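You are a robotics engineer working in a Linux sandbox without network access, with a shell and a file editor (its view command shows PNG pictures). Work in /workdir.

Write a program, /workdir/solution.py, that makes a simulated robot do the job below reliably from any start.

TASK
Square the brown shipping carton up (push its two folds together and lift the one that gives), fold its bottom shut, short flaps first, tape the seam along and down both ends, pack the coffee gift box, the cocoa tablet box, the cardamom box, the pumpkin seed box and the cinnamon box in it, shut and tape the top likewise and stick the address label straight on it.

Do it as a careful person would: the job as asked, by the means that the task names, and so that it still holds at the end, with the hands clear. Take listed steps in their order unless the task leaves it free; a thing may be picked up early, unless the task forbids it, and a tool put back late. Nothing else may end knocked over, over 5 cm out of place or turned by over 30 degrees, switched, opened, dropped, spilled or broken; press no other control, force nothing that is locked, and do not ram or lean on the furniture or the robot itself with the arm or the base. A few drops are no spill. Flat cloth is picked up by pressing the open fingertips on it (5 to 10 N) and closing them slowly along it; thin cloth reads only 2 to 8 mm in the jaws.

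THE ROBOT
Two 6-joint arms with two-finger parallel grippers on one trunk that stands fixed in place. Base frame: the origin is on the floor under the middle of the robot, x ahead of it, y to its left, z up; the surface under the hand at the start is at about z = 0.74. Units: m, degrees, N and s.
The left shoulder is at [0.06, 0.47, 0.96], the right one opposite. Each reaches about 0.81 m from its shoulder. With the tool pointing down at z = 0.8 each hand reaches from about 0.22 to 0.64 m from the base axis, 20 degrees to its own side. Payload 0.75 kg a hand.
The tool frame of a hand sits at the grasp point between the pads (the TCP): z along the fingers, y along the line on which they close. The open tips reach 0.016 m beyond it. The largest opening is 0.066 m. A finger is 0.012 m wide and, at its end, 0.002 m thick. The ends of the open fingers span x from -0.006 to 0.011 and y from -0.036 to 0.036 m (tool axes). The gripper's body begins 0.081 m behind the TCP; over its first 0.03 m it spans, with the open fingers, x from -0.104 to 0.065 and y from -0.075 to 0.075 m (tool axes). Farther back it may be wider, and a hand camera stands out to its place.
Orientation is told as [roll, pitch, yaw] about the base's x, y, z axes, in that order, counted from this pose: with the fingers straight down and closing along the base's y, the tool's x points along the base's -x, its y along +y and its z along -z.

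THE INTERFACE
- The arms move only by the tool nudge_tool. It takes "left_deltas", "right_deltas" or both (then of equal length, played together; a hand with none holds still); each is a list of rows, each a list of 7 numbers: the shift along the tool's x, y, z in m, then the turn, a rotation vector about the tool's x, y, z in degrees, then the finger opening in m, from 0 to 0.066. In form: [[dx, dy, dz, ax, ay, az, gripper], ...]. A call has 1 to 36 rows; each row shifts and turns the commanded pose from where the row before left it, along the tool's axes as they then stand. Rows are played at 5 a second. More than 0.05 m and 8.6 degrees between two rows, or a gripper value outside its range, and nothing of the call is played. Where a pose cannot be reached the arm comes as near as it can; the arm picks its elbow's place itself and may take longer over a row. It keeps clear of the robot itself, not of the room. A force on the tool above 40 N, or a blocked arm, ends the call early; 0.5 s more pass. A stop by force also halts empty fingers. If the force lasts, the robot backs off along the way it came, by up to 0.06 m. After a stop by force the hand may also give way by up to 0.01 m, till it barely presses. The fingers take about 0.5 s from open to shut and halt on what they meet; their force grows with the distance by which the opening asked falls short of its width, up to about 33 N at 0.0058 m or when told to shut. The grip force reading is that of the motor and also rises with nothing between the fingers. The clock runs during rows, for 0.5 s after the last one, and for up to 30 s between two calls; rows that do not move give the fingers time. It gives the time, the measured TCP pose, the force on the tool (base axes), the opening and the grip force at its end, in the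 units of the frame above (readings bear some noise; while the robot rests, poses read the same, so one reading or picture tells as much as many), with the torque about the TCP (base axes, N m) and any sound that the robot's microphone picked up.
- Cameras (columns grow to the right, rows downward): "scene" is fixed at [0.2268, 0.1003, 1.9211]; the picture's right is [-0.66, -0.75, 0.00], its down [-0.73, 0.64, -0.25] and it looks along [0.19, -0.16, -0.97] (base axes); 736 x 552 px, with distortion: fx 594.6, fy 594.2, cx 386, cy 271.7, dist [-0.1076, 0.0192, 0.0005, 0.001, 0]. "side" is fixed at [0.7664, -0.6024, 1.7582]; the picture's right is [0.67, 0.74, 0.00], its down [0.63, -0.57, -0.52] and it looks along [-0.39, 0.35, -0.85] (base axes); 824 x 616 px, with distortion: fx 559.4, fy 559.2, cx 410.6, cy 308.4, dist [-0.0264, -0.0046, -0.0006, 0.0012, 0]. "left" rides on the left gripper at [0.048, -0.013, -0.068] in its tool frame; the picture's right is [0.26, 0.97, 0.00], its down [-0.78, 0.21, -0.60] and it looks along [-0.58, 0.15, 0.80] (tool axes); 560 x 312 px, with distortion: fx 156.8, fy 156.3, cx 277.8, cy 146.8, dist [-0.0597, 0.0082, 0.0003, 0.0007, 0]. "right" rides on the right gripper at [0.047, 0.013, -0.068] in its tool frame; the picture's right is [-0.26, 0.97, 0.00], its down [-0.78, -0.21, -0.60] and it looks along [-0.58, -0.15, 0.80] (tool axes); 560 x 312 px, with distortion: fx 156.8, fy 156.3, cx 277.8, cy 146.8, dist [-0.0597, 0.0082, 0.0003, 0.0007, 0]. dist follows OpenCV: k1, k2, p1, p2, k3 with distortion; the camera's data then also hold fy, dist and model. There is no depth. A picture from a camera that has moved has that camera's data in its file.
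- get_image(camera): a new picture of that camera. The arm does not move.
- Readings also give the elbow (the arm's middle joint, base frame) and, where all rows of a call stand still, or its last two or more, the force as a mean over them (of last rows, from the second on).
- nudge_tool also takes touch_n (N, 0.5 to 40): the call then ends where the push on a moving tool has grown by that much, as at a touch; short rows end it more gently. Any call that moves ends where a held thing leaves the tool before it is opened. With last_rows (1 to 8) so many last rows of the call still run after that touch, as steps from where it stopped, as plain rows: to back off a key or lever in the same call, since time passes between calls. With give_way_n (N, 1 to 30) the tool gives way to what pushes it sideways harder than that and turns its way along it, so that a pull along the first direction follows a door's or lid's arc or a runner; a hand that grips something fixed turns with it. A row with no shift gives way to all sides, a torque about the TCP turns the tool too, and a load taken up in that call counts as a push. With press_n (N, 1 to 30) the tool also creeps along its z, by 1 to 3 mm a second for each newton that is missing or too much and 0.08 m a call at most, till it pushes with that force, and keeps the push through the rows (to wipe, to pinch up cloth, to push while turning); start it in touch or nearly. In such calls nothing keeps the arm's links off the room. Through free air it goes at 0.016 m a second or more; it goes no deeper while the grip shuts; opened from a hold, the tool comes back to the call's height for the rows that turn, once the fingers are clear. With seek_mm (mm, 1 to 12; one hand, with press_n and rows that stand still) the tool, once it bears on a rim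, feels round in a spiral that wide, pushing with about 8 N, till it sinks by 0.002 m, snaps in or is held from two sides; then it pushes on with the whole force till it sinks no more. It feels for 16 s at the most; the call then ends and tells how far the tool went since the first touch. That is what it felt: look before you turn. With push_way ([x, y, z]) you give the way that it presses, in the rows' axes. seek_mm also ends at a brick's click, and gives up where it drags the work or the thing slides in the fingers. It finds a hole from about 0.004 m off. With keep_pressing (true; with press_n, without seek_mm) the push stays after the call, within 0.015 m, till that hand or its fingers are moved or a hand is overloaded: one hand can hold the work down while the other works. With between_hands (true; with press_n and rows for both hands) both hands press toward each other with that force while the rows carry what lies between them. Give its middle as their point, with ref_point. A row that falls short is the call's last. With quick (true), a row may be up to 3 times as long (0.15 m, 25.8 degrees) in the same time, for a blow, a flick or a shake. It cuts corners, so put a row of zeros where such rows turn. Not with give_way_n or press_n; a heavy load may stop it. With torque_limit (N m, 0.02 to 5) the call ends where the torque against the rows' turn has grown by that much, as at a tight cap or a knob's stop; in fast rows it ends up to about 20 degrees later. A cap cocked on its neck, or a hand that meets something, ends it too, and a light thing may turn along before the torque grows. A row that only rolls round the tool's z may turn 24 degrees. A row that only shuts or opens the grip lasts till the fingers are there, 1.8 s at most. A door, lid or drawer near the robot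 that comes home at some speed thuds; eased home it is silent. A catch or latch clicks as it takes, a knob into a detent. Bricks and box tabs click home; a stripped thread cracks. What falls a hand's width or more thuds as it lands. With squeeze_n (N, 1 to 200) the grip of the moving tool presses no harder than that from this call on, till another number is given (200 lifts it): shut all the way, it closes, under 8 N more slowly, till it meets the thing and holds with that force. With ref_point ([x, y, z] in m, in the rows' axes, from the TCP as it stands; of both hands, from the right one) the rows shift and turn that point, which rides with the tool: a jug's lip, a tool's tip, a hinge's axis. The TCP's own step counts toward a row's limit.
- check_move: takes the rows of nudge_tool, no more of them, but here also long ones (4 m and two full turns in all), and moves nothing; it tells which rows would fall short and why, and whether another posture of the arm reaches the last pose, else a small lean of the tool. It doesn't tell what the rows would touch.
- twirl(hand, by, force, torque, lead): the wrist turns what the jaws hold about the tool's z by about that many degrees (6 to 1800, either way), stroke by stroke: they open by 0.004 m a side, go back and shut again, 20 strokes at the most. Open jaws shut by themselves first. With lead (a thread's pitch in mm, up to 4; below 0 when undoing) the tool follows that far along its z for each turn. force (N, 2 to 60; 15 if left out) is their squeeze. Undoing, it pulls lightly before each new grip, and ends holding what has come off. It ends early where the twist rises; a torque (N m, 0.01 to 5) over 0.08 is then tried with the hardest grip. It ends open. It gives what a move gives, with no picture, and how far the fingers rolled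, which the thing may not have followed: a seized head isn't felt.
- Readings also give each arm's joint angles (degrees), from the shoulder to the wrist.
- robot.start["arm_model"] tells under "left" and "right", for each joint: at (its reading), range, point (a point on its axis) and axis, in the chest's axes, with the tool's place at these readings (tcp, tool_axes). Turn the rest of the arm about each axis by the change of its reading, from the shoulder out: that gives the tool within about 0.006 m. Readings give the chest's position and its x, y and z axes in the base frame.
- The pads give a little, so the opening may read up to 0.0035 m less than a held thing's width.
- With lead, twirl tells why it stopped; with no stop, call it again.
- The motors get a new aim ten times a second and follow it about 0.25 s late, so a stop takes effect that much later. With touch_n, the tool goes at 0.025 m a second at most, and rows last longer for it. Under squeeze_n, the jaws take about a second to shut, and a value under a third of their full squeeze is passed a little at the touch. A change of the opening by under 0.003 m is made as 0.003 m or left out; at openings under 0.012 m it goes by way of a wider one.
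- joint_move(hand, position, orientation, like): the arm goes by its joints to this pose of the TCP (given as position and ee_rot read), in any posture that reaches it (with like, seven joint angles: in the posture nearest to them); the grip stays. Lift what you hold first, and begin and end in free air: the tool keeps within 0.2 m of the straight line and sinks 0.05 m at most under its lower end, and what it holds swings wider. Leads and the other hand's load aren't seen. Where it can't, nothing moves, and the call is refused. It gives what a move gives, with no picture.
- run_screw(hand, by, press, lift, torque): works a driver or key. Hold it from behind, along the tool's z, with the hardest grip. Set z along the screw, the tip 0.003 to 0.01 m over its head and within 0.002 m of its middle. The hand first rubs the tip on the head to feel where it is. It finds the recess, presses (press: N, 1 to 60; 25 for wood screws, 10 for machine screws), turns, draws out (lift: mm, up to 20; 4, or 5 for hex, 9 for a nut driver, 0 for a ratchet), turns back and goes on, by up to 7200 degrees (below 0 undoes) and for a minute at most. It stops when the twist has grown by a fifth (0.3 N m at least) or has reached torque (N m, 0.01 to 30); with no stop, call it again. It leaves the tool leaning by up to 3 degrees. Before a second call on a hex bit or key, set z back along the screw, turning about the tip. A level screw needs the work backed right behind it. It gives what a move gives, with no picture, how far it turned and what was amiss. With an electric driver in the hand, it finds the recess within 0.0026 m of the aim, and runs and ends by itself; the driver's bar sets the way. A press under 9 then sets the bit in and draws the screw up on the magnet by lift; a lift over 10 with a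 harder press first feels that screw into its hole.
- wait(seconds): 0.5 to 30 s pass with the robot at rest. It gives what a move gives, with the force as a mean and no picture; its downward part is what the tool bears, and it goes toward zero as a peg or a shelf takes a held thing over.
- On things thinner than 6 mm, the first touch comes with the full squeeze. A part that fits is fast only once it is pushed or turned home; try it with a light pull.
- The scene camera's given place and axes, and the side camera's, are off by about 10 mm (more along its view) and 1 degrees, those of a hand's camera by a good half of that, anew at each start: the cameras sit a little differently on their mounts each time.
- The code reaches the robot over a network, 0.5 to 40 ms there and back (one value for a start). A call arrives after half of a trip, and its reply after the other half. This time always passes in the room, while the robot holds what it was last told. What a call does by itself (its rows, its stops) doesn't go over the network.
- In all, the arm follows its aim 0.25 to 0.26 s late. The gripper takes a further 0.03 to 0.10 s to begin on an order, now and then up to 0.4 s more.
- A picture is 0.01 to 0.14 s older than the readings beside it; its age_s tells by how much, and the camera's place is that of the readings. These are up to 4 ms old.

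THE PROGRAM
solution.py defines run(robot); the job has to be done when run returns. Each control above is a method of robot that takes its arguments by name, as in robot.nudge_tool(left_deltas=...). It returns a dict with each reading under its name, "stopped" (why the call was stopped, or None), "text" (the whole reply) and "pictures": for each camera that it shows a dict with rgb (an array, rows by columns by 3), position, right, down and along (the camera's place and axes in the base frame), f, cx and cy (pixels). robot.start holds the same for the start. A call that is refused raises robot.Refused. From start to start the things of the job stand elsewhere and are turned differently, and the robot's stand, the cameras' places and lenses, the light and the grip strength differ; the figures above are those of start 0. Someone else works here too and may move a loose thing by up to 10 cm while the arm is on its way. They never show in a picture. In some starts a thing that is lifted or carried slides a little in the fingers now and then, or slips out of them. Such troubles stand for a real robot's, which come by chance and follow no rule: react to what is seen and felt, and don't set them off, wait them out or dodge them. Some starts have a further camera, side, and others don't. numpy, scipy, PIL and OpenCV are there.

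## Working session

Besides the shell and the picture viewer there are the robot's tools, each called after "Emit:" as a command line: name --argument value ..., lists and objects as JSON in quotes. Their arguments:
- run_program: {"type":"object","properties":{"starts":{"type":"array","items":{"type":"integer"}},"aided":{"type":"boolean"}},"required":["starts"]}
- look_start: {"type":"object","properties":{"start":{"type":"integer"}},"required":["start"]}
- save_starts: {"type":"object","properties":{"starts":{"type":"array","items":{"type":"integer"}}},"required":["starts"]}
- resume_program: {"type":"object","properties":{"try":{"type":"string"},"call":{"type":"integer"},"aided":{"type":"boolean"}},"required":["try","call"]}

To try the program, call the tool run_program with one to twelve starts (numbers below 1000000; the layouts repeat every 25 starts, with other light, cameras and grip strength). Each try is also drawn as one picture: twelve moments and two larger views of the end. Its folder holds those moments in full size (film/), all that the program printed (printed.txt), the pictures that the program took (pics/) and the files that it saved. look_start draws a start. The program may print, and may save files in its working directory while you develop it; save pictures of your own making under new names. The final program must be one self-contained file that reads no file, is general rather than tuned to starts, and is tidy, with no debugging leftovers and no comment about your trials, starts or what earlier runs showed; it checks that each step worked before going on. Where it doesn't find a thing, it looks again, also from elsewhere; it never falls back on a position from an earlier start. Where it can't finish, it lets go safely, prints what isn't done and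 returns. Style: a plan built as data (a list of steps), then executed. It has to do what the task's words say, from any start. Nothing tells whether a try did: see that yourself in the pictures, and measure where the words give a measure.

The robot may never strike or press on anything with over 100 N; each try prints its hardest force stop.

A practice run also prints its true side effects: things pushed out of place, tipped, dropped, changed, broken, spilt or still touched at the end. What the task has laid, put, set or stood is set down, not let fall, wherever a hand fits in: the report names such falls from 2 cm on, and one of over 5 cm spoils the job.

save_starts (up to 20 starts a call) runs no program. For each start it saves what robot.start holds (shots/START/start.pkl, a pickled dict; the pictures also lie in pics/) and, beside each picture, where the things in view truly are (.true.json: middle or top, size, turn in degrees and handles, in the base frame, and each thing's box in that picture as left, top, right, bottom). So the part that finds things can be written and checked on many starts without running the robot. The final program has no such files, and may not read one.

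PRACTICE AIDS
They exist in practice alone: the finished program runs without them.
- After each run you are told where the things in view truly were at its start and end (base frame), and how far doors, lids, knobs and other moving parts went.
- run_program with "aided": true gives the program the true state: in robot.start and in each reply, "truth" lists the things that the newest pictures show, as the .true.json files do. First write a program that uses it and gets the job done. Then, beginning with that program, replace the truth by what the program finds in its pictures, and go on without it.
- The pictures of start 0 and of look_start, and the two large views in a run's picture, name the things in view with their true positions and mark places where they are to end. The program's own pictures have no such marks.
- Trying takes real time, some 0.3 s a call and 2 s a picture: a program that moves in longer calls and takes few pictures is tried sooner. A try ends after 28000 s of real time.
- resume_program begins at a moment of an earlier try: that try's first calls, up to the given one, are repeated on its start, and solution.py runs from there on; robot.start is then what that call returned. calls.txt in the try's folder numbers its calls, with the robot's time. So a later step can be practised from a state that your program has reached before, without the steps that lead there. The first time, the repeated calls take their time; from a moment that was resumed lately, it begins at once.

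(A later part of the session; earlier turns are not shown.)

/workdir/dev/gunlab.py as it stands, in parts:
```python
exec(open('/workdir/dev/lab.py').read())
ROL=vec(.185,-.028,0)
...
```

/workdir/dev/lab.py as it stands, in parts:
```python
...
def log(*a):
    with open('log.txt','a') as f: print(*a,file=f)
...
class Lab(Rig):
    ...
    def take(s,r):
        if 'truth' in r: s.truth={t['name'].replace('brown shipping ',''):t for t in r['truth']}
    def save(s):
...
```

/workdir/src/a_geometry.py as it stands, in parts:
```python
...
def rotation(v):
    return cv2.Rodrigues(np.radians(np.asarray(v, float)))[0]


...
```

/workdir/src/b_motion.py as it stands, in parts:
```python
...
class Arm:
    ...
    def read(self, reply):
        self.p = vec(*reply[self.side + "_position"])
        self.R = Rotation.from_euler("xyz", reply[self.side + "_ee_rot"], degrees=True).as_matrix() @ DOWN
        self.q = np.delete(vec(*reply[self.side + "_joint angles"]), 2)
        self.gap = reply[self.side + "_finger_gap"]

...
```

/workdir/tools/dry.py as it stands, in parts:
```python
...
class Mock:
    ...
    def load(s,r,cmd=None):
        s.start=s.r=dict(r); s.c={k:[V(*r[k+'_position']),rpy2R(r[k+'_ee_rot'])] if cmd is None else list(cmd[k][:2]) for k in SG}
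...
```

View /workdir/tmp/m.png

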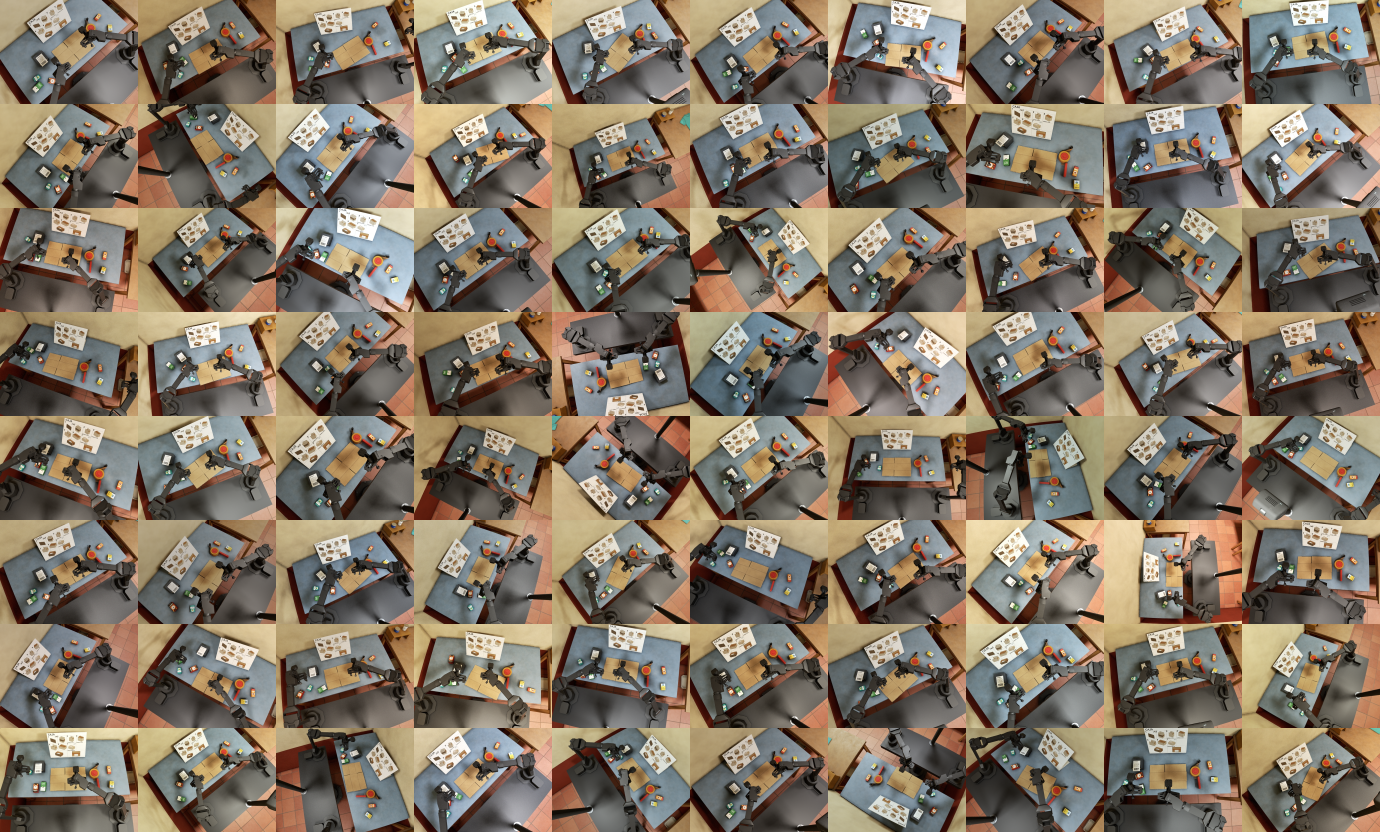

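```bash
cd /workdir && cat > src/c_sight.py <<'EOF'


# --------------------------------------------------------------------------- pictures

TABLE_GRID = np.array([(x, y, TABLE) for x in np.arange(0.3, 0.72, 0.01) for y in np.arange(-0.65, 0.65, 0.01)])


def moved(points, change, pivot):
    """Points shifted by change[:3] and turned by change[3:] about the pivot."""
    return (points - pivot) @ rotation(change[3:6]).T + pivot + change[:3]


class View:
    """One picture, its camera, and its colours told relative to the blue of the table."""

    def __init__(self, picture):
        self.rgb = picture["rgb"].astype(np.float32)
        self.position = vec(*picture["position"])
        self.axes = np.array([picture["right"], picture["down"], picture["along"]], float)
        self.focal = vec(picture["f"], picture.get("fy", picture["f"]))
        self.centre = vec(picture["cx"], picture["cy"])
        self.dist = vec(*picture.get("dist", [0] * 5))
        self.hidden = np.zeros(self.rgb.shape[:2], bool)  # where the arms may be
        self.tint = self.light = None

    def move(self, change, pivot):
        self.position = moved(self.position, change, pivot)
        self.axes = self.axes @ rotation(change[3:6]).T

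    def project(self, points):
        local = (np.asarray(points) - self.position) @ self.axes.T
        x, y = np.clip(local[..., :2] / np.maximum(local[..., 2:], 1e-3), -3.5, 3.5).T
        k1, k2, p1, p2, k3 = self.dist
        r = x * x + y * y
        radial = 1 + r * (k1 + r * (k2 + r * k3))
        return np.array([x * radial + 2 * p1 * x * y + p2 * (r + 2 * x * x),
                         y * radial + p1 * (r + 2 * y * y) + 2 * p2 * x * y]).T * self.focal + self.centre

    def rays(self, pixels):
        ideal = ((np.asarray(pixels, float) - self.centre) / self.focal).reshape(-1, 1, 2)
        plain = cv2.undistortPointsIter(ideal, np.eye(3), self.dist, None, None, (cv2.TERM_CRITERIA_COUNT, 20, 0))
        return np.insert(plain[:, 0], 2, 1, axis=1) @ self.axes

    def on_level(self, pixels, z):
        rays = self.rays(pixels)
        return self.position + rays * ((z - self.position[2]) / rays[:, 2:])

    def shows(self, points, border=2):
        pixels = self.project(points)
        inside = (pixels > border) & (pixels < vec(*self.rgb.shape[1::-1]) - 1 - border)
        return inside.all(-1) & ((points - self.position) @ self.axes[2] > 0.02)

    def sample(self, image, pixels):
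        """The image's values at pixels, given as an array of rows of points."""
        return cv2.remap(np.asarray(image, np.float32), np.asarray(pixels, np.float32), None, cv2.INTER_LINEAR)

    def balance(self, table=None):
        """Tell each pixel's tint (log red and log blue over green) and light relative to the table's; returns these."""
        logs = np.log(cv2.GaussianBlur(self.rgb, (0, 0), 0.7) + 8)
        colours = np.dstack([logs[..., 0] - logs[..., 1], logs[..., 2] - logs[..., 1], logs.mean(2)])
        if table is None:
            seen = self.sample(colours, self.project(TABLE_GRID[self.shows(TABLE_GRID)])[None])[0]
            seen = seen[seen[:, 2] > np.percentile(seen[:, 2], 90) - 0.8]
            blueness = seen[:, 1] - seen[:, 0]
            table = np.median(seen[blueness > np.percentile(blueness, 85) - 0.15], axis=0)
        self.tint, self.light = colours[..., :2] - table[:2], colours[..., 2] - table[2]
        return table
EOF
cat > dev/shots.py <<'EOF'
exec(open('/workdir/dev/lab.py').read())
import json
def shot(s):
    r=pickle.load(open('/workdir/shots/%d/start.pkl'%s,'rb')); T={}
    for f in glob.glob('/workdir/shots/%d/pics/*.true.json'%s):
        for t in json.load(open(f))['things']: T[t['name'].replace('brown shipping ','')]=t
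    return r,T
def montage(ims,cols,name='m',scale=1):
    h=max(i.shape[0] for i in ims); w=max(i.shape[1] for i in ims); ims=list(ims)+[np.zeros((1,1,3),np.uint8)]*(-len(ims)%cols)
    P=[cv2.copyMakeBorder(np.uint8(i),0,h-i.shape[0],0,w-i.shape[1],0) for i in ims]
    M=np.vstack([np.hstack(P[i:i+cols]) for i in range(0,len(P),cols)])
    cv2.imwrite('/workdir/tmp/%s.png'%name,cv2.resize(M,None,fx=scale,fy=scale,interpolation=cv2.INTER_AREA)[:,:,::-1])
EOF
cat > tmp/t1.py <<'EOF'
exec(open('/workdir/dev/shots.py').read())
H={}
for cam in('scene','side','left','right'):
    h=np.zeros((240,300)); h2=np.zeros((240,300)); refs=[]
    for s in range(80):
        r,T=shot(s); v=View(r['pictures'][cam]); refs.append(v.balance())
        c=v.sample(np.dstack([v.tint,v.light]),v.project(TABLE_GRID[v.shows(TABLE_GRID)])[None])[0]
        b=c[:,2]>-.7
        h+=np.histogram2d(c[b,1],c[b,0],(240,300),((-2,.4),(-1,2)))[0]
        h2+=np.histogram2d(c[:,2],c[:,0]-c[:,1],(240,300),((-2.4,1.2),(-1,3.5)))[0]
    refs=np.array(refs); print(cam,np.percentile(refs,[0,5,50,95,100],axis=0).T.round(2).tolist())
    for k,x in enumerate((h,h2)):
        im=cv2.applyColorMap(np.uint8(255*np.log1p(x)/np.log1p(x.max())),cv2.COLORMAP_JET)[::-1,:,::-1].copy()
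        if k==0: im[:,::50]=200; im[40::50]=200
        else: im[:,np.int32((np.arange(-1,3.5,.5)+1)/4.5*300)]=200; im[np.int32((1.2-np.arange(-2,1.1,.5))/3.6*240)]=200
        H[k,cam]=im
montage([H[k] for k in sorted(H,key=lambda k:k[0])],4)
EOF
python tmp/t1.py
```

```text
scene [[-0.2, -0.13, -0.08, -0.03, -0.02], [-0.05, -0.01, 0.04, 0.09, 0.11], [4.72, 4.77, 4.95, 5.17, 5.25]]
side [[-0.15, -0.12, -0.08, -0.03, 0.04], [-0.03, -0.02, 0.03, 0.09, 0.12], [4.68, 4.79, 4.98, 5.23, 5.28]]
left [[-0.18, -0.13, -0.08, -0.03, 0.01], [-0.06, -0.03, 0.03, 0.09, 0.14], [4.58, 4.76, 4.93, 5.1, 5.17]]
right [[-0.17, -0.13, -0.08, -0.03, 0.28], [-0.15, -0.03, 0.04, 0.08, 0.13], [4.71, 4.8, 5.05, 5.23, 5.3]]
```

View /workdir/tmp/m.png

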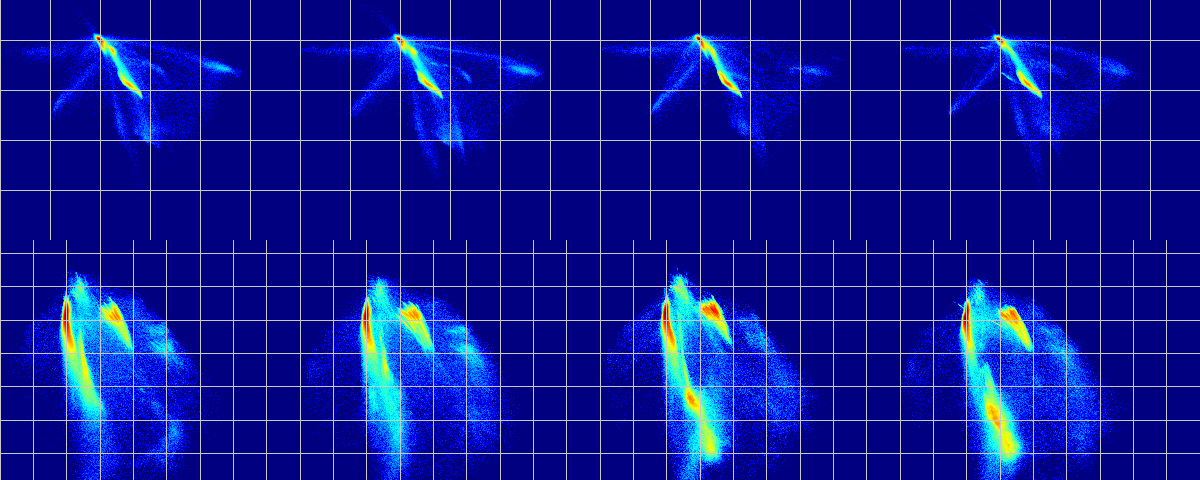

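```bash
cd /workdir && ls -la . src dev tools && cat src/a_geometry.py src/b_motion.py src/c_sight.py
```

```text
.:
total 44
drwxr-xr-x 10 agent agent 4096 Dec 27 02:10 .
drwxr-xr-x 22 root  root  4096 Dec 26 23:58 ..
drwxr-xr-x  3 agent agent 4096 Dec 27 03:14 dev
drwxr-xr-x  2 agent agent 4096 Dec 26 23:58 pics
drwxr-xr-x 58 agent agent 4096 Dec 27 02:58 runs
drwxr-xr-x 82 agent agent 4096 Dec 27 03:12 shots
-rw-r--r--  1 agent agent  551 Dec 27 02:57 solution.py
drwxr-xr-x  2 agent agent 4096 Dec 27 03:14 src
drwxr-xr-x  3 agent agent 4096 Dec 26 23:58 start0
drwxr-xr-x  3 agent agent 4096 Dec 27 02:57 tmp
drwxr-xr-x  2 agent agent 4096 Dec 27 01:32 tools

dev:
total 64
drwxr-xr-x  3 agent agent 4096 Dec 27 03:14 .
drwxr-xr-x 10 agent agent 4096 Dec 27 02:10 ..
drwxr-xr-x  2 agent agent 4096 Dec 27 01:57 __pycache__
-rw-r--r--  1 agent agent 2974 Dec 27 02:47 clash.py
-rw-r--r--  1 agent agent 9132 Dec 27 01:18 core0.py
-rw-r--r--  1 agent agent 4184 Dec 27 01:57 fold.py
-rw-r--r--  1 agent agent 3671 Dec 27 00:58 geo.py
-rw-r--r--  1 agent agent 3624 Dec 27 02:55 gunlab.py
-rw-r--r--  1 agent agent 1365 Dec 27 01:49 gunx.py
-rw-r--r--  1 agent agent 2759 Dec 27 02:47 lab.py
-rw-r--r--  1 agent agent  750 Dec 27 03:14 shots.py
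-rw-r--r--  1 agent agent 2403 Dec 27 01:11 sqx.py
-rw-r--r--  1 agent agent 2686 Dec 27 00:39 truth.py

src:
total 28
drwxr-xr-x  2 agent agent  4096 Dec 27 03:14 .
drwxr-xr-x 10 agent agent  4096 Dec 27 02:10 ..
-rw-r--r--  1 agent agent  2834 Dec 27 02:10 a_geometry.py
-rw-r--r--  1 agent agent 10475 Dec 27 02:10 b_motion.py
-rw-r--r--  1 agent agent  3365 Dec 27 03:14 c_sight.py

tools:
total 44
drwxr-xr-x  2 agent agent 4096 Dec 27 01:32 .
drwxr-xr-x 10 agent agent 4096 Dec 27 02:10 ..
-rw-r--r--  1 agent agent  463 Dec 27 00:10 crop.py
-rw-r--r--  1 agent agent 2417 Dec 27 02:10 dry.py
-rw-r--r--  1 agent agent 1146 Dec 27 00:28 fitk.py
-rw-r--r--  1 agent agent 1190 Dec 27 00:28 fitk2.py
-rw-r--r--  1 agent agent 1146 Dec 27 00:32 handview.py
-rwxr-xr-x  1 agent agent   55 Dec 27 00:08 last.sh
-rwxr-xr-x  1 agent agent  222 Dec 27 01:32 log.sh
-rw-r--r--  1 agent agent  606 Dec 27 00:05 mont.py
-rw-r--r--  1 agent agent  771 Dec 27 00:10 ortho.py
"""Assembles a flat shipping carton, packs five boxes in it, tapes it shut and labels it.

Lengths are in metres and angles in degrees, in the robot's base frame.
"""
import re
from collections import namedtuple

import cv2
import numpy as np
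from scipy import ndimage
from scipy.optimize import least_squares
from scipy.spatial import cKDTree
from scipy.spatial.transform import Rotation

# --------------------------------------------------------------------------- geometry

X, Y, Z = np.eye(3)
DOWN = np.diag([-1.0, 1.0, -1.0])  # tool axes with the fingers straight down
TABLE = 0.74
TIP = 0.016  # the fingertips reach this far beyond the tool's centre point
OPEN = 0.066

Pose = namedtuple("Pose", "p R gap", defaults=(None, None))  # None keeps that part as it is


class Trouble(Exception):
    """A step did not work."""


def vec(*values):
    return np.array(values, float)


def norm(v):
    return float(np.linalg.norm(v))


def unit(v):
    return np.asarray(v, float) / norm(v)


def sin(angle):
    return np.sin(np.radians(angle))


def cos(angle):
    return np.cos(np.radians(angle))


def tan(angle):
    return np.tan(np.radians(angle))


def wrap(angle, period=360):
    return (angle + period / 2) % period - period / 2


def heading(yaw):
    return vec(cos(yaw), sin(yaw), 0)


def yaw_of(v):
    return float(np.degrees(np.arctan2(v[1], v[0])))


def flat(p):
    return vec(p[0], p[1], 0)


def rot_x(a):
    return np.array([[1, 0, 0], [0, cos(a), -sin(a)], [0, sin(a), cos(a)]])


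def rot_y(a):
    return np.array([[cos(a), 0, sin(a)], [0, 1, 0], [-sin(a), 0, cos(a)]])


def rot_z(a):
    return np.array([[cos(a), -sin(a), 0], [sin(a), cos(a), 0], [0, 0, 1]])


def rotvec(R):
    return Rotation.from_matrix(R).as_rotvec(degrees=True)


def rotation(v):
    return cv2.Rodrigues(np.radians(np.asarray(v, float)))[0]


def aim(z, x=None, y=None):
    """Tool axes with the fingers along z and the tool's x (or y) as near as can be to x (or y)."""
    z = unit(z)
    if y is None:
        y = np.cross(z, x)
    y = unit(y - z * (z @ y))
    return np.column_stack([np.cross(y, z), y, z])


def pointing(yaw, pitch, flip=1):
    """Tool axes pointing toward yaw and pitch below level, the fingers side by side."""
    return aim(heading(yaw) * cos(pitch) - Z * sin(pitch), y=flip * heading(yaw + 90))


def tips_at(point, R, gap=None):
    return Pose(point - TIP * R[:, 2], R, gap)


def backed(pose, distance, gap=None):
    """The pose drawn back along its fingers."""
    return Pose(pose.p - distance * pose.R[:, 2], pose.R, pose.gap if gap is None else gap)


def shifted(pose, offset, gap=None):
    return Pose(pose.p + offset, pose.R, pose.gap if gap is None else gap)


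def between(a, b, share):
    return Pose(a.p + (b.p - a.p) * share, a.R @ rotation(rotvec(a.R.T @ b.R) * share), b.gap)


# --------------------------------------------------------------------------- arms

SIDES = ("left", "right")
JOINT_MIN = vec(-175, -104, 2, -175, -105, -175)
JOINT_MAX = vec(175, 70, 178, 175, 126, 175)
ELBOW = vec(0.06, 0, 0.3)  # from the shoulder, with the upper arm upright
FOREARM = 0.3
HAND = 0.1997  # from the wrist to the tool's centre point
FRICTION = vec(0.15, 0.8, 0.36, 0.12, 0.17, 0.2)  # how far each joint trails its command
SAG_WRIST = vec(0, 2.7, 0.8, 0, 0, 0)  # how far it sags for each metre of lever to the wrist
SAG_HAND = vec(0, 0.7, 1.0, 1.8, 1.5, 0)  # and from there to the fingers
ROWS_PER_CALL = 36


class Arm:
    """One arm: its kinematics, its readings and what it has been told."""

    def __init__(self, side):
        self.side = side
        self.sign = 1 if side == "right" else -1
        self.shoulder = vec(0.06, -0.47 * self.sign, 0.96)
        self.p = self.R = self.q = self.gap = None  # as read
        self.goal = self.goal_q = None  # where the tool is meant to be
        self.sent = None  # the commanded pose that brings it there
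        self.way = np.zeros(6)  # in which sense each joint moved last
        self.trim = np.zeros(6)  # what a load adds to the joints' sag

    def read(self, reply):
        self.p = vec(*reply[self.side + "_position"])
        self.R = Rotation.from_euler("xyz", reply[self.side + "_ee_rot"], degrees=True).as_matrix() @ DOWN
        self.q = np.delete(vec(*reply[self.side + "_joint angles"]), 2)
        self.gap = reply[self.side + "_finger_gap"]

    @property
    def tips(self):
        return self.p + TIP * self.R[:, 2]

    @property
    def lag(self):
        """How far the tool stands off its goal, which is how hard it presses."""
        return self.p - self.goal.p

    def links(self, q):
        """Elbow, wrist and tool points, the tool's axes and the joints' axes at the joint angles q."""
        s = self.sign
        turret = rot_z(s * q[0])
        forearm = turret @ rot_y(q[1] + q[2])
        twisted = forearm @ rot_z(s * q[3])
        R = twisted @ rot_y(q[4]) @ rot_z(s * q[5])
        elbow = self.shoulder + turret @ rot_y(q[1]) @ ELBOW
        wrist = elbow + FOREARM * forearm[:, 2]
        axes = np.array([s * Z, turret[:, 1], turret[:, 1], s * forearm[:, 2], twisted[:, 1], s * R[:, 2]])
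        return elbow, wrist, wrist + HAND * R[:, 2], R, axes

    def pose_at(self, q, gap=None):
        return Pose(*self.links(q)[2:4], gap)

    def reach(self, pose):
        return norm(pose.p - HAND * pose.R[:, 2] - self.shoulder)

    def joints_for(self, pose, near=vec(0, 0, 0, 0, 90, 0)):
        """Joint angles for the pose with the wrist nearest to near; None if it is too far away."""
        s = self.sign
        w = pose.p - HAND * pose.R[:, 2] - self.shoulder
        upper, slant = norm(ELBOW), np.degrees(np.arctan2(ELBOW[0], ELBOW[2]))
        c = (w @ w - upper ** 2 - FOREARM ** 2) / (2 * upper * FOREARM)
        if abs(c) > 1:
            return None
        bend = np.degrees(np.arccos(c))
        lean = np.degrees(np.arctan2(np.hypot(w[0], w[1]), w[2])
                          - np.arctan2(FOREARM * sin(bend), upper + FOREARM * c))
        M = (rot_z(yaw_of(w)) @ rot_y(lean + bend)).T @ pose.R
        twist, roll = yaw_of(M[:, 2]), yaw_of((-M[2, 0], M[2, 1]))
        pitch = np.degrees(np.arccos(np.clip(M[2, 2], -1, 1)))
        arm = (s * yaw_of(w), lean - slant, bend + slant)
        both = (vec(*arm, s * twist, pitch, s * roll), vec(*arm, wrap(s * twist + 180), -pitch, wrap(s * roll + 180)))
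        return min(both, key=lambda q: np.abs(q - near)[3:].sum())

    def can_reach(self, pose, margin=4, reach=0.585):
        return self.reach(pose) < reach and within_limits(self.joints_for(pose), margin)

    def command_for(self, q, way):
        """The pose to command so that the soft joints come to rest at q."""
        elbow, wrist, tool, _, axes = self.links(q)
        hubs = np.array([self.shoulder, self.shoulder, elbow, wrist, wrist, wrist])
        lift = SAG_WRIST * np.cross(axes, wrist - hubs)[:, 2] + SAG_HAND * np.cross(axes, tool - wrist)[:, 2]
        return self.pose_at(np.clip(q + lift + FRICTION * way + self.trim, JOINT_MIN + 0.5, JOINT_MAX - 0.5))

    def row_to(self, q, gap):
        """The next row of a nudge, which takes the arm on to the joint angles q."""
        self.way = np.clip(self.way + (q - self.goal_q) / 0.15, -1, 1)
        self.goal_q, self.goal = q, self.pose_at(q, gap)
        new, old = self.command_for(q, self.way), self.sent
        shift, turn = old.R.T @ (new.p - old.p), rotvec(old.R.T @ new.R)
        shift *= min(1, 0.049 / max(norm(shift), 1e-9))
        turn *= min(1, 8.5 / max(norm(turn), 1e-9))
        self.sent = Pose(old.p + old.R @ shift, old.R @ rotation(turn))
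        return [*map(float, shift), *map(float, turn), float(np.clip(gap, 0, OPEN))]

    def rest_where_it_is(self, gap):
        """After a stop the robot's command is the pose at which it stands."""
        self.goal, self.goal_q, self.sent = Pose(self.p, self.R, gap), self.q, Pose(self.p, self.R)


def within_limits(q, margin=0):
    return q is not None and bool((q > JOINT_MIN + margin).all() and (q < JOINT_MAX - margin).all())


class Rig:
    """Moves both arms along paths of poses."""

    def __init__(self, robot):
        self.robot = robot
        self.arms = {side: Arm(side) for side in SIDES}
        self.left, self.right = self.arms.values()
        self.sounds = []
        for arm in self.arms.values():
            arm.read(robot.start)
            arm.rest_where_it_is(OPEN)

    def call(self, name, **arguments):
        reply = getattr(self.robot, name)(**arguments)
        if "left_position" in reply:
            for arm in self.arms.values():
                arm.read(reply)
        for heard in re.findall(r"heard: (.*)", reply["text"]):
            self.sounds += re.findall(r"\w+", heard)
        return reply

    def anchor(self, *sides):
        """Tell an arm in free air its pose outright, as rows only ever add to the pose commanded before."""
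        for side in sides or SIDES:
            arm = self.arms[side]
            pose = arm.command_for(arm.goal_q, arm.way)
            angles = Rotation.from_matrix(pose.R @ DOWN).as_euler("xyz", degrees=True)
            try:
                self.call("joint_move", hand=side, position=pose.p.tolist(), orientation=angles.tolist(),
                          like=np.insert(arm.goal_q, 2, 0).tolist())
                arm.sent = pose
            except self.robot.Refused:
                pass

    def plan(self, paths, step, turn, by_joints):
        """Joint angles and finger openings, row by row, for paths that both arms follow together."""
        rows = {side: [] for side in paths}
        here = {side: (self.arms[side].goal, self.arms[side].goal_q) for side in paths}
        for index in range(max(map(len, paths.values()))):
            legs, count = {}, 1
            for side, path in paths.items():
                arm, (start, q0) = self.arms[side], here[side]
                end = Pose(*(old if new is None else new for old, new in zip(start, path[min(index, len(path) - 1)])))
                q1 = arm.joints_for(end)
                if by_joints and not within_limits(q1):
                    raise Trouble(f"the {side} arm cannot reach {end.p.round(2)}")
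                samples = [arm.pose_at(q) for q in np.linspace(q0, q1, 13)] if by_joints else [start, end]
                pace = max(max(norm(b.p - a.p) / step, norm(rotvec(a.R.T @ b.R)) / turn)
                           for a, b in zip(samples, samples[1:]))
                count = max(count, int(np.ceil(pace * (len(samples) - 1))))
                legs[side] = start, end, q0, q1
            for side, (start, end, q0, q1) in legs.items():
                q = q0
                for share in np.arange(1, count + 1) / count:
                    q = q0 + (q1 - q0) * share if by_joints else self.arms[side].joints_for(between(start, end, share), q)
                    if not within_limits(q):
                        raise Trouble(f"the {side} arm cannot follow the way to {end.p.round(2)}")
                    rows[side].append((q, end.gap))
                here[side] = end, q
        return rows

    def play(self, rows):
        """Play planned rows; returns why the robot stopped, or None."""
        while len(next(iter(rows.values()))):
            deltas = {side + "_deltas": [self.arms[side].row_to(*row) for row in part[:ROWS_PER_CALL]]
                      for side, part in rows.items()}
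            stopped, done = self.call("nudge_tool", **deltas)["stopped"], ROWS_PER_CALL
            if stopped:
                at = re.search(r"row (\d+)", stopped)
                done = min(int(at.group(1)) if at else done, len(next(iter(deltas.values()))))
                for side, part in rows.items():
                    self.arms[side].rest_where_it_is(part[max(done - 1, 0)][1])
                if "left the tool" not in stopped:
                    return stopped
                rows = {side: part[:done] + part[max(done - 1, 0):] for side, part in rows.items()}
            rows = {side: part[done:] for side, part in rows.items()}
        return None

    def move(self, left=None, right=None, step=0.025, turn=6, rest=1, by_joints=False):
        """Move to a pose or through a list of poses, by at most step and turn a row, and rest some rows."""
        paths = {side: [path] if isinstance(path, Pose) else path
                 for side, path in zip(SIDES, (left, right)) if path is not None}
        rows = self.plan(paths, step, turn, by_joints)
        return self.play({side: part + part[-1:] * rest for side, part in rows.items()})

    def grip(self, rest=4, **gaps):
        self.move(**{side: Pose(None, None, gap) for side, gap in gaps.items()}, rest=rest)

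    def settle(self, *sides, tries=2):
        """In free air, take out what the arms stand off their goals."""
        for _ in range(tries):
            rows = {}
            for side in sides or SIDES:
                arm = self.arms[side]
                error = arm.goal_q - arm.q
                if norm(arm.lag) > 0.0015 or np.abs(error[3:]).max() > 0.7:
                    arm.trim = np.clip(arm.trim + error, -4, 4)
                    arm.way = np.where(np.abs(error) > 0.12, np.sign(error), arm.way)
                    rows[side] = [(arm.goal_q, arm.goal.gap)] * 2
            if rows:
                self.play(rows)


# --------------------------------------------------------------------------- pictures

TABLE_GRID = np.array([(x, y, TABLE) for x in np.arange(0.3, 0.72, 0.01) for y in np.arange(-0.65, 0.65, 0.01)])


def moved(points, change, pivot):
    """Points shifted by change[:3] and turned by change[3:] about the pivot."""
    return (points - pivot) @ rotation(change[3:6]).T + pivot + change[:3]


class View:
    """One picture, its camera, and its colours told relative to the blue of the table."""

    def __init__(self, picture):
        self.rgb = picture["rgb"].astype(np.float32)
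        self.position = vec(*picture["position"])
        self.axes = np.array([picture["right"], picture["down"], picture["along"]], float)
        self.focal = vec(picture["f"], picture.get("fy", picture["f"]))
        self.centre = vec(picture["cx"], picture["cy"])
        self.dist = vec(*picture.get("dist", [0] * 5))
        self.hidden = np.zeros(self.rgb.shape[:2], bool)  # where the arms may be
        self.tint = self.light = None

    def move(self, change, pivot):
        self.position = moved(self.position, change, pivot)
        self.axes = self.axes @ rotation(change[3:6]).T

    def project(self, points):
        local = (np.asarray(points) - self.position) @ self.axes.T
        x, y = np.clip(local[..., :2] / np.maximum(local[..., 2:], 1e-3), -3.5, 3.5).T
        k1, k2, p1, p2, k3 = self.dist
        r = x * x + y * y
        radial = 1 + r * (k1 + r * (k2 + r * k3))
        return np.array([x * radial + 2 * p1 * x * y + p2 * (r + 2 * x * x),
                         y * radial + p1 * (r + 2 * y * y) + 2 * p2 * x * y]).T * self.focal + self.centre

    def rays(self, pixels):
        ideal = ((np.asarray(pixels, float) - self.centre) / self.focal).reshape(-1, 1, 2)
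        plain = cv2.undistortPointsIter(ideal, np.eye(3), self.dist, None, None, (cv2.TERM_CRITERIA_COUNT, 20, 0))
        return np.insert(plain[:, 0], 2, 1, axis=1) @ self.axes

    def on_level(self, pixels, z):
        rays = self.rays(pixels)
        return self.position + rays * ((z - self.position[2]) / rays[:, 2:])

    def shows(self, points, border=2):
        pixels = self.project(points)
        inside = (pixels > border) & (pixels < vec(*self.rgb.shape[1::-1]) - 1 - border)
        return inside.all(-1) & ((points - self.position) @ self.axes[2] > 0.02)

    def sample(self, image, pixels):
        """The image's values at pixels, given as an array of rows of points."""
        return cv2.remap(np.asarray(image, np.float32), np.asarray(pixels, np.float32), None, cv2.INTER_LINEAR)

    def balance(self, table=None):
        """Tell each pixel's tint (log red and log blue over green) and light relative to the table's; returns these."""
        logs = np.log(cv2.GaussianBlur(self.rgb, (0, 0), 0.7) + 8)
        colours = np.dstack([logs[..., 0] - logs[..., 1], logs[..., 2] - logs[..., 1], logs.mean(2)])
        if table is None:
            seen = self.sample(colours, self.project(TABLE_GRID[self.shows(TABLE_GRID)])[None])[0]
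            seen = seen[seen[:, 2] > np.percentile(seen[:, 2], 90) - 0.8]
            blueness = seen[:, 1] - seen[:, 0]
            table = np.median(seen[blueness > np.percentile(blueness, 85) - 0.15], axis=0)
        self.tint, self.light = colours[..., :2] - table[:2], colours[..., 2] - table[2]
        return table
```

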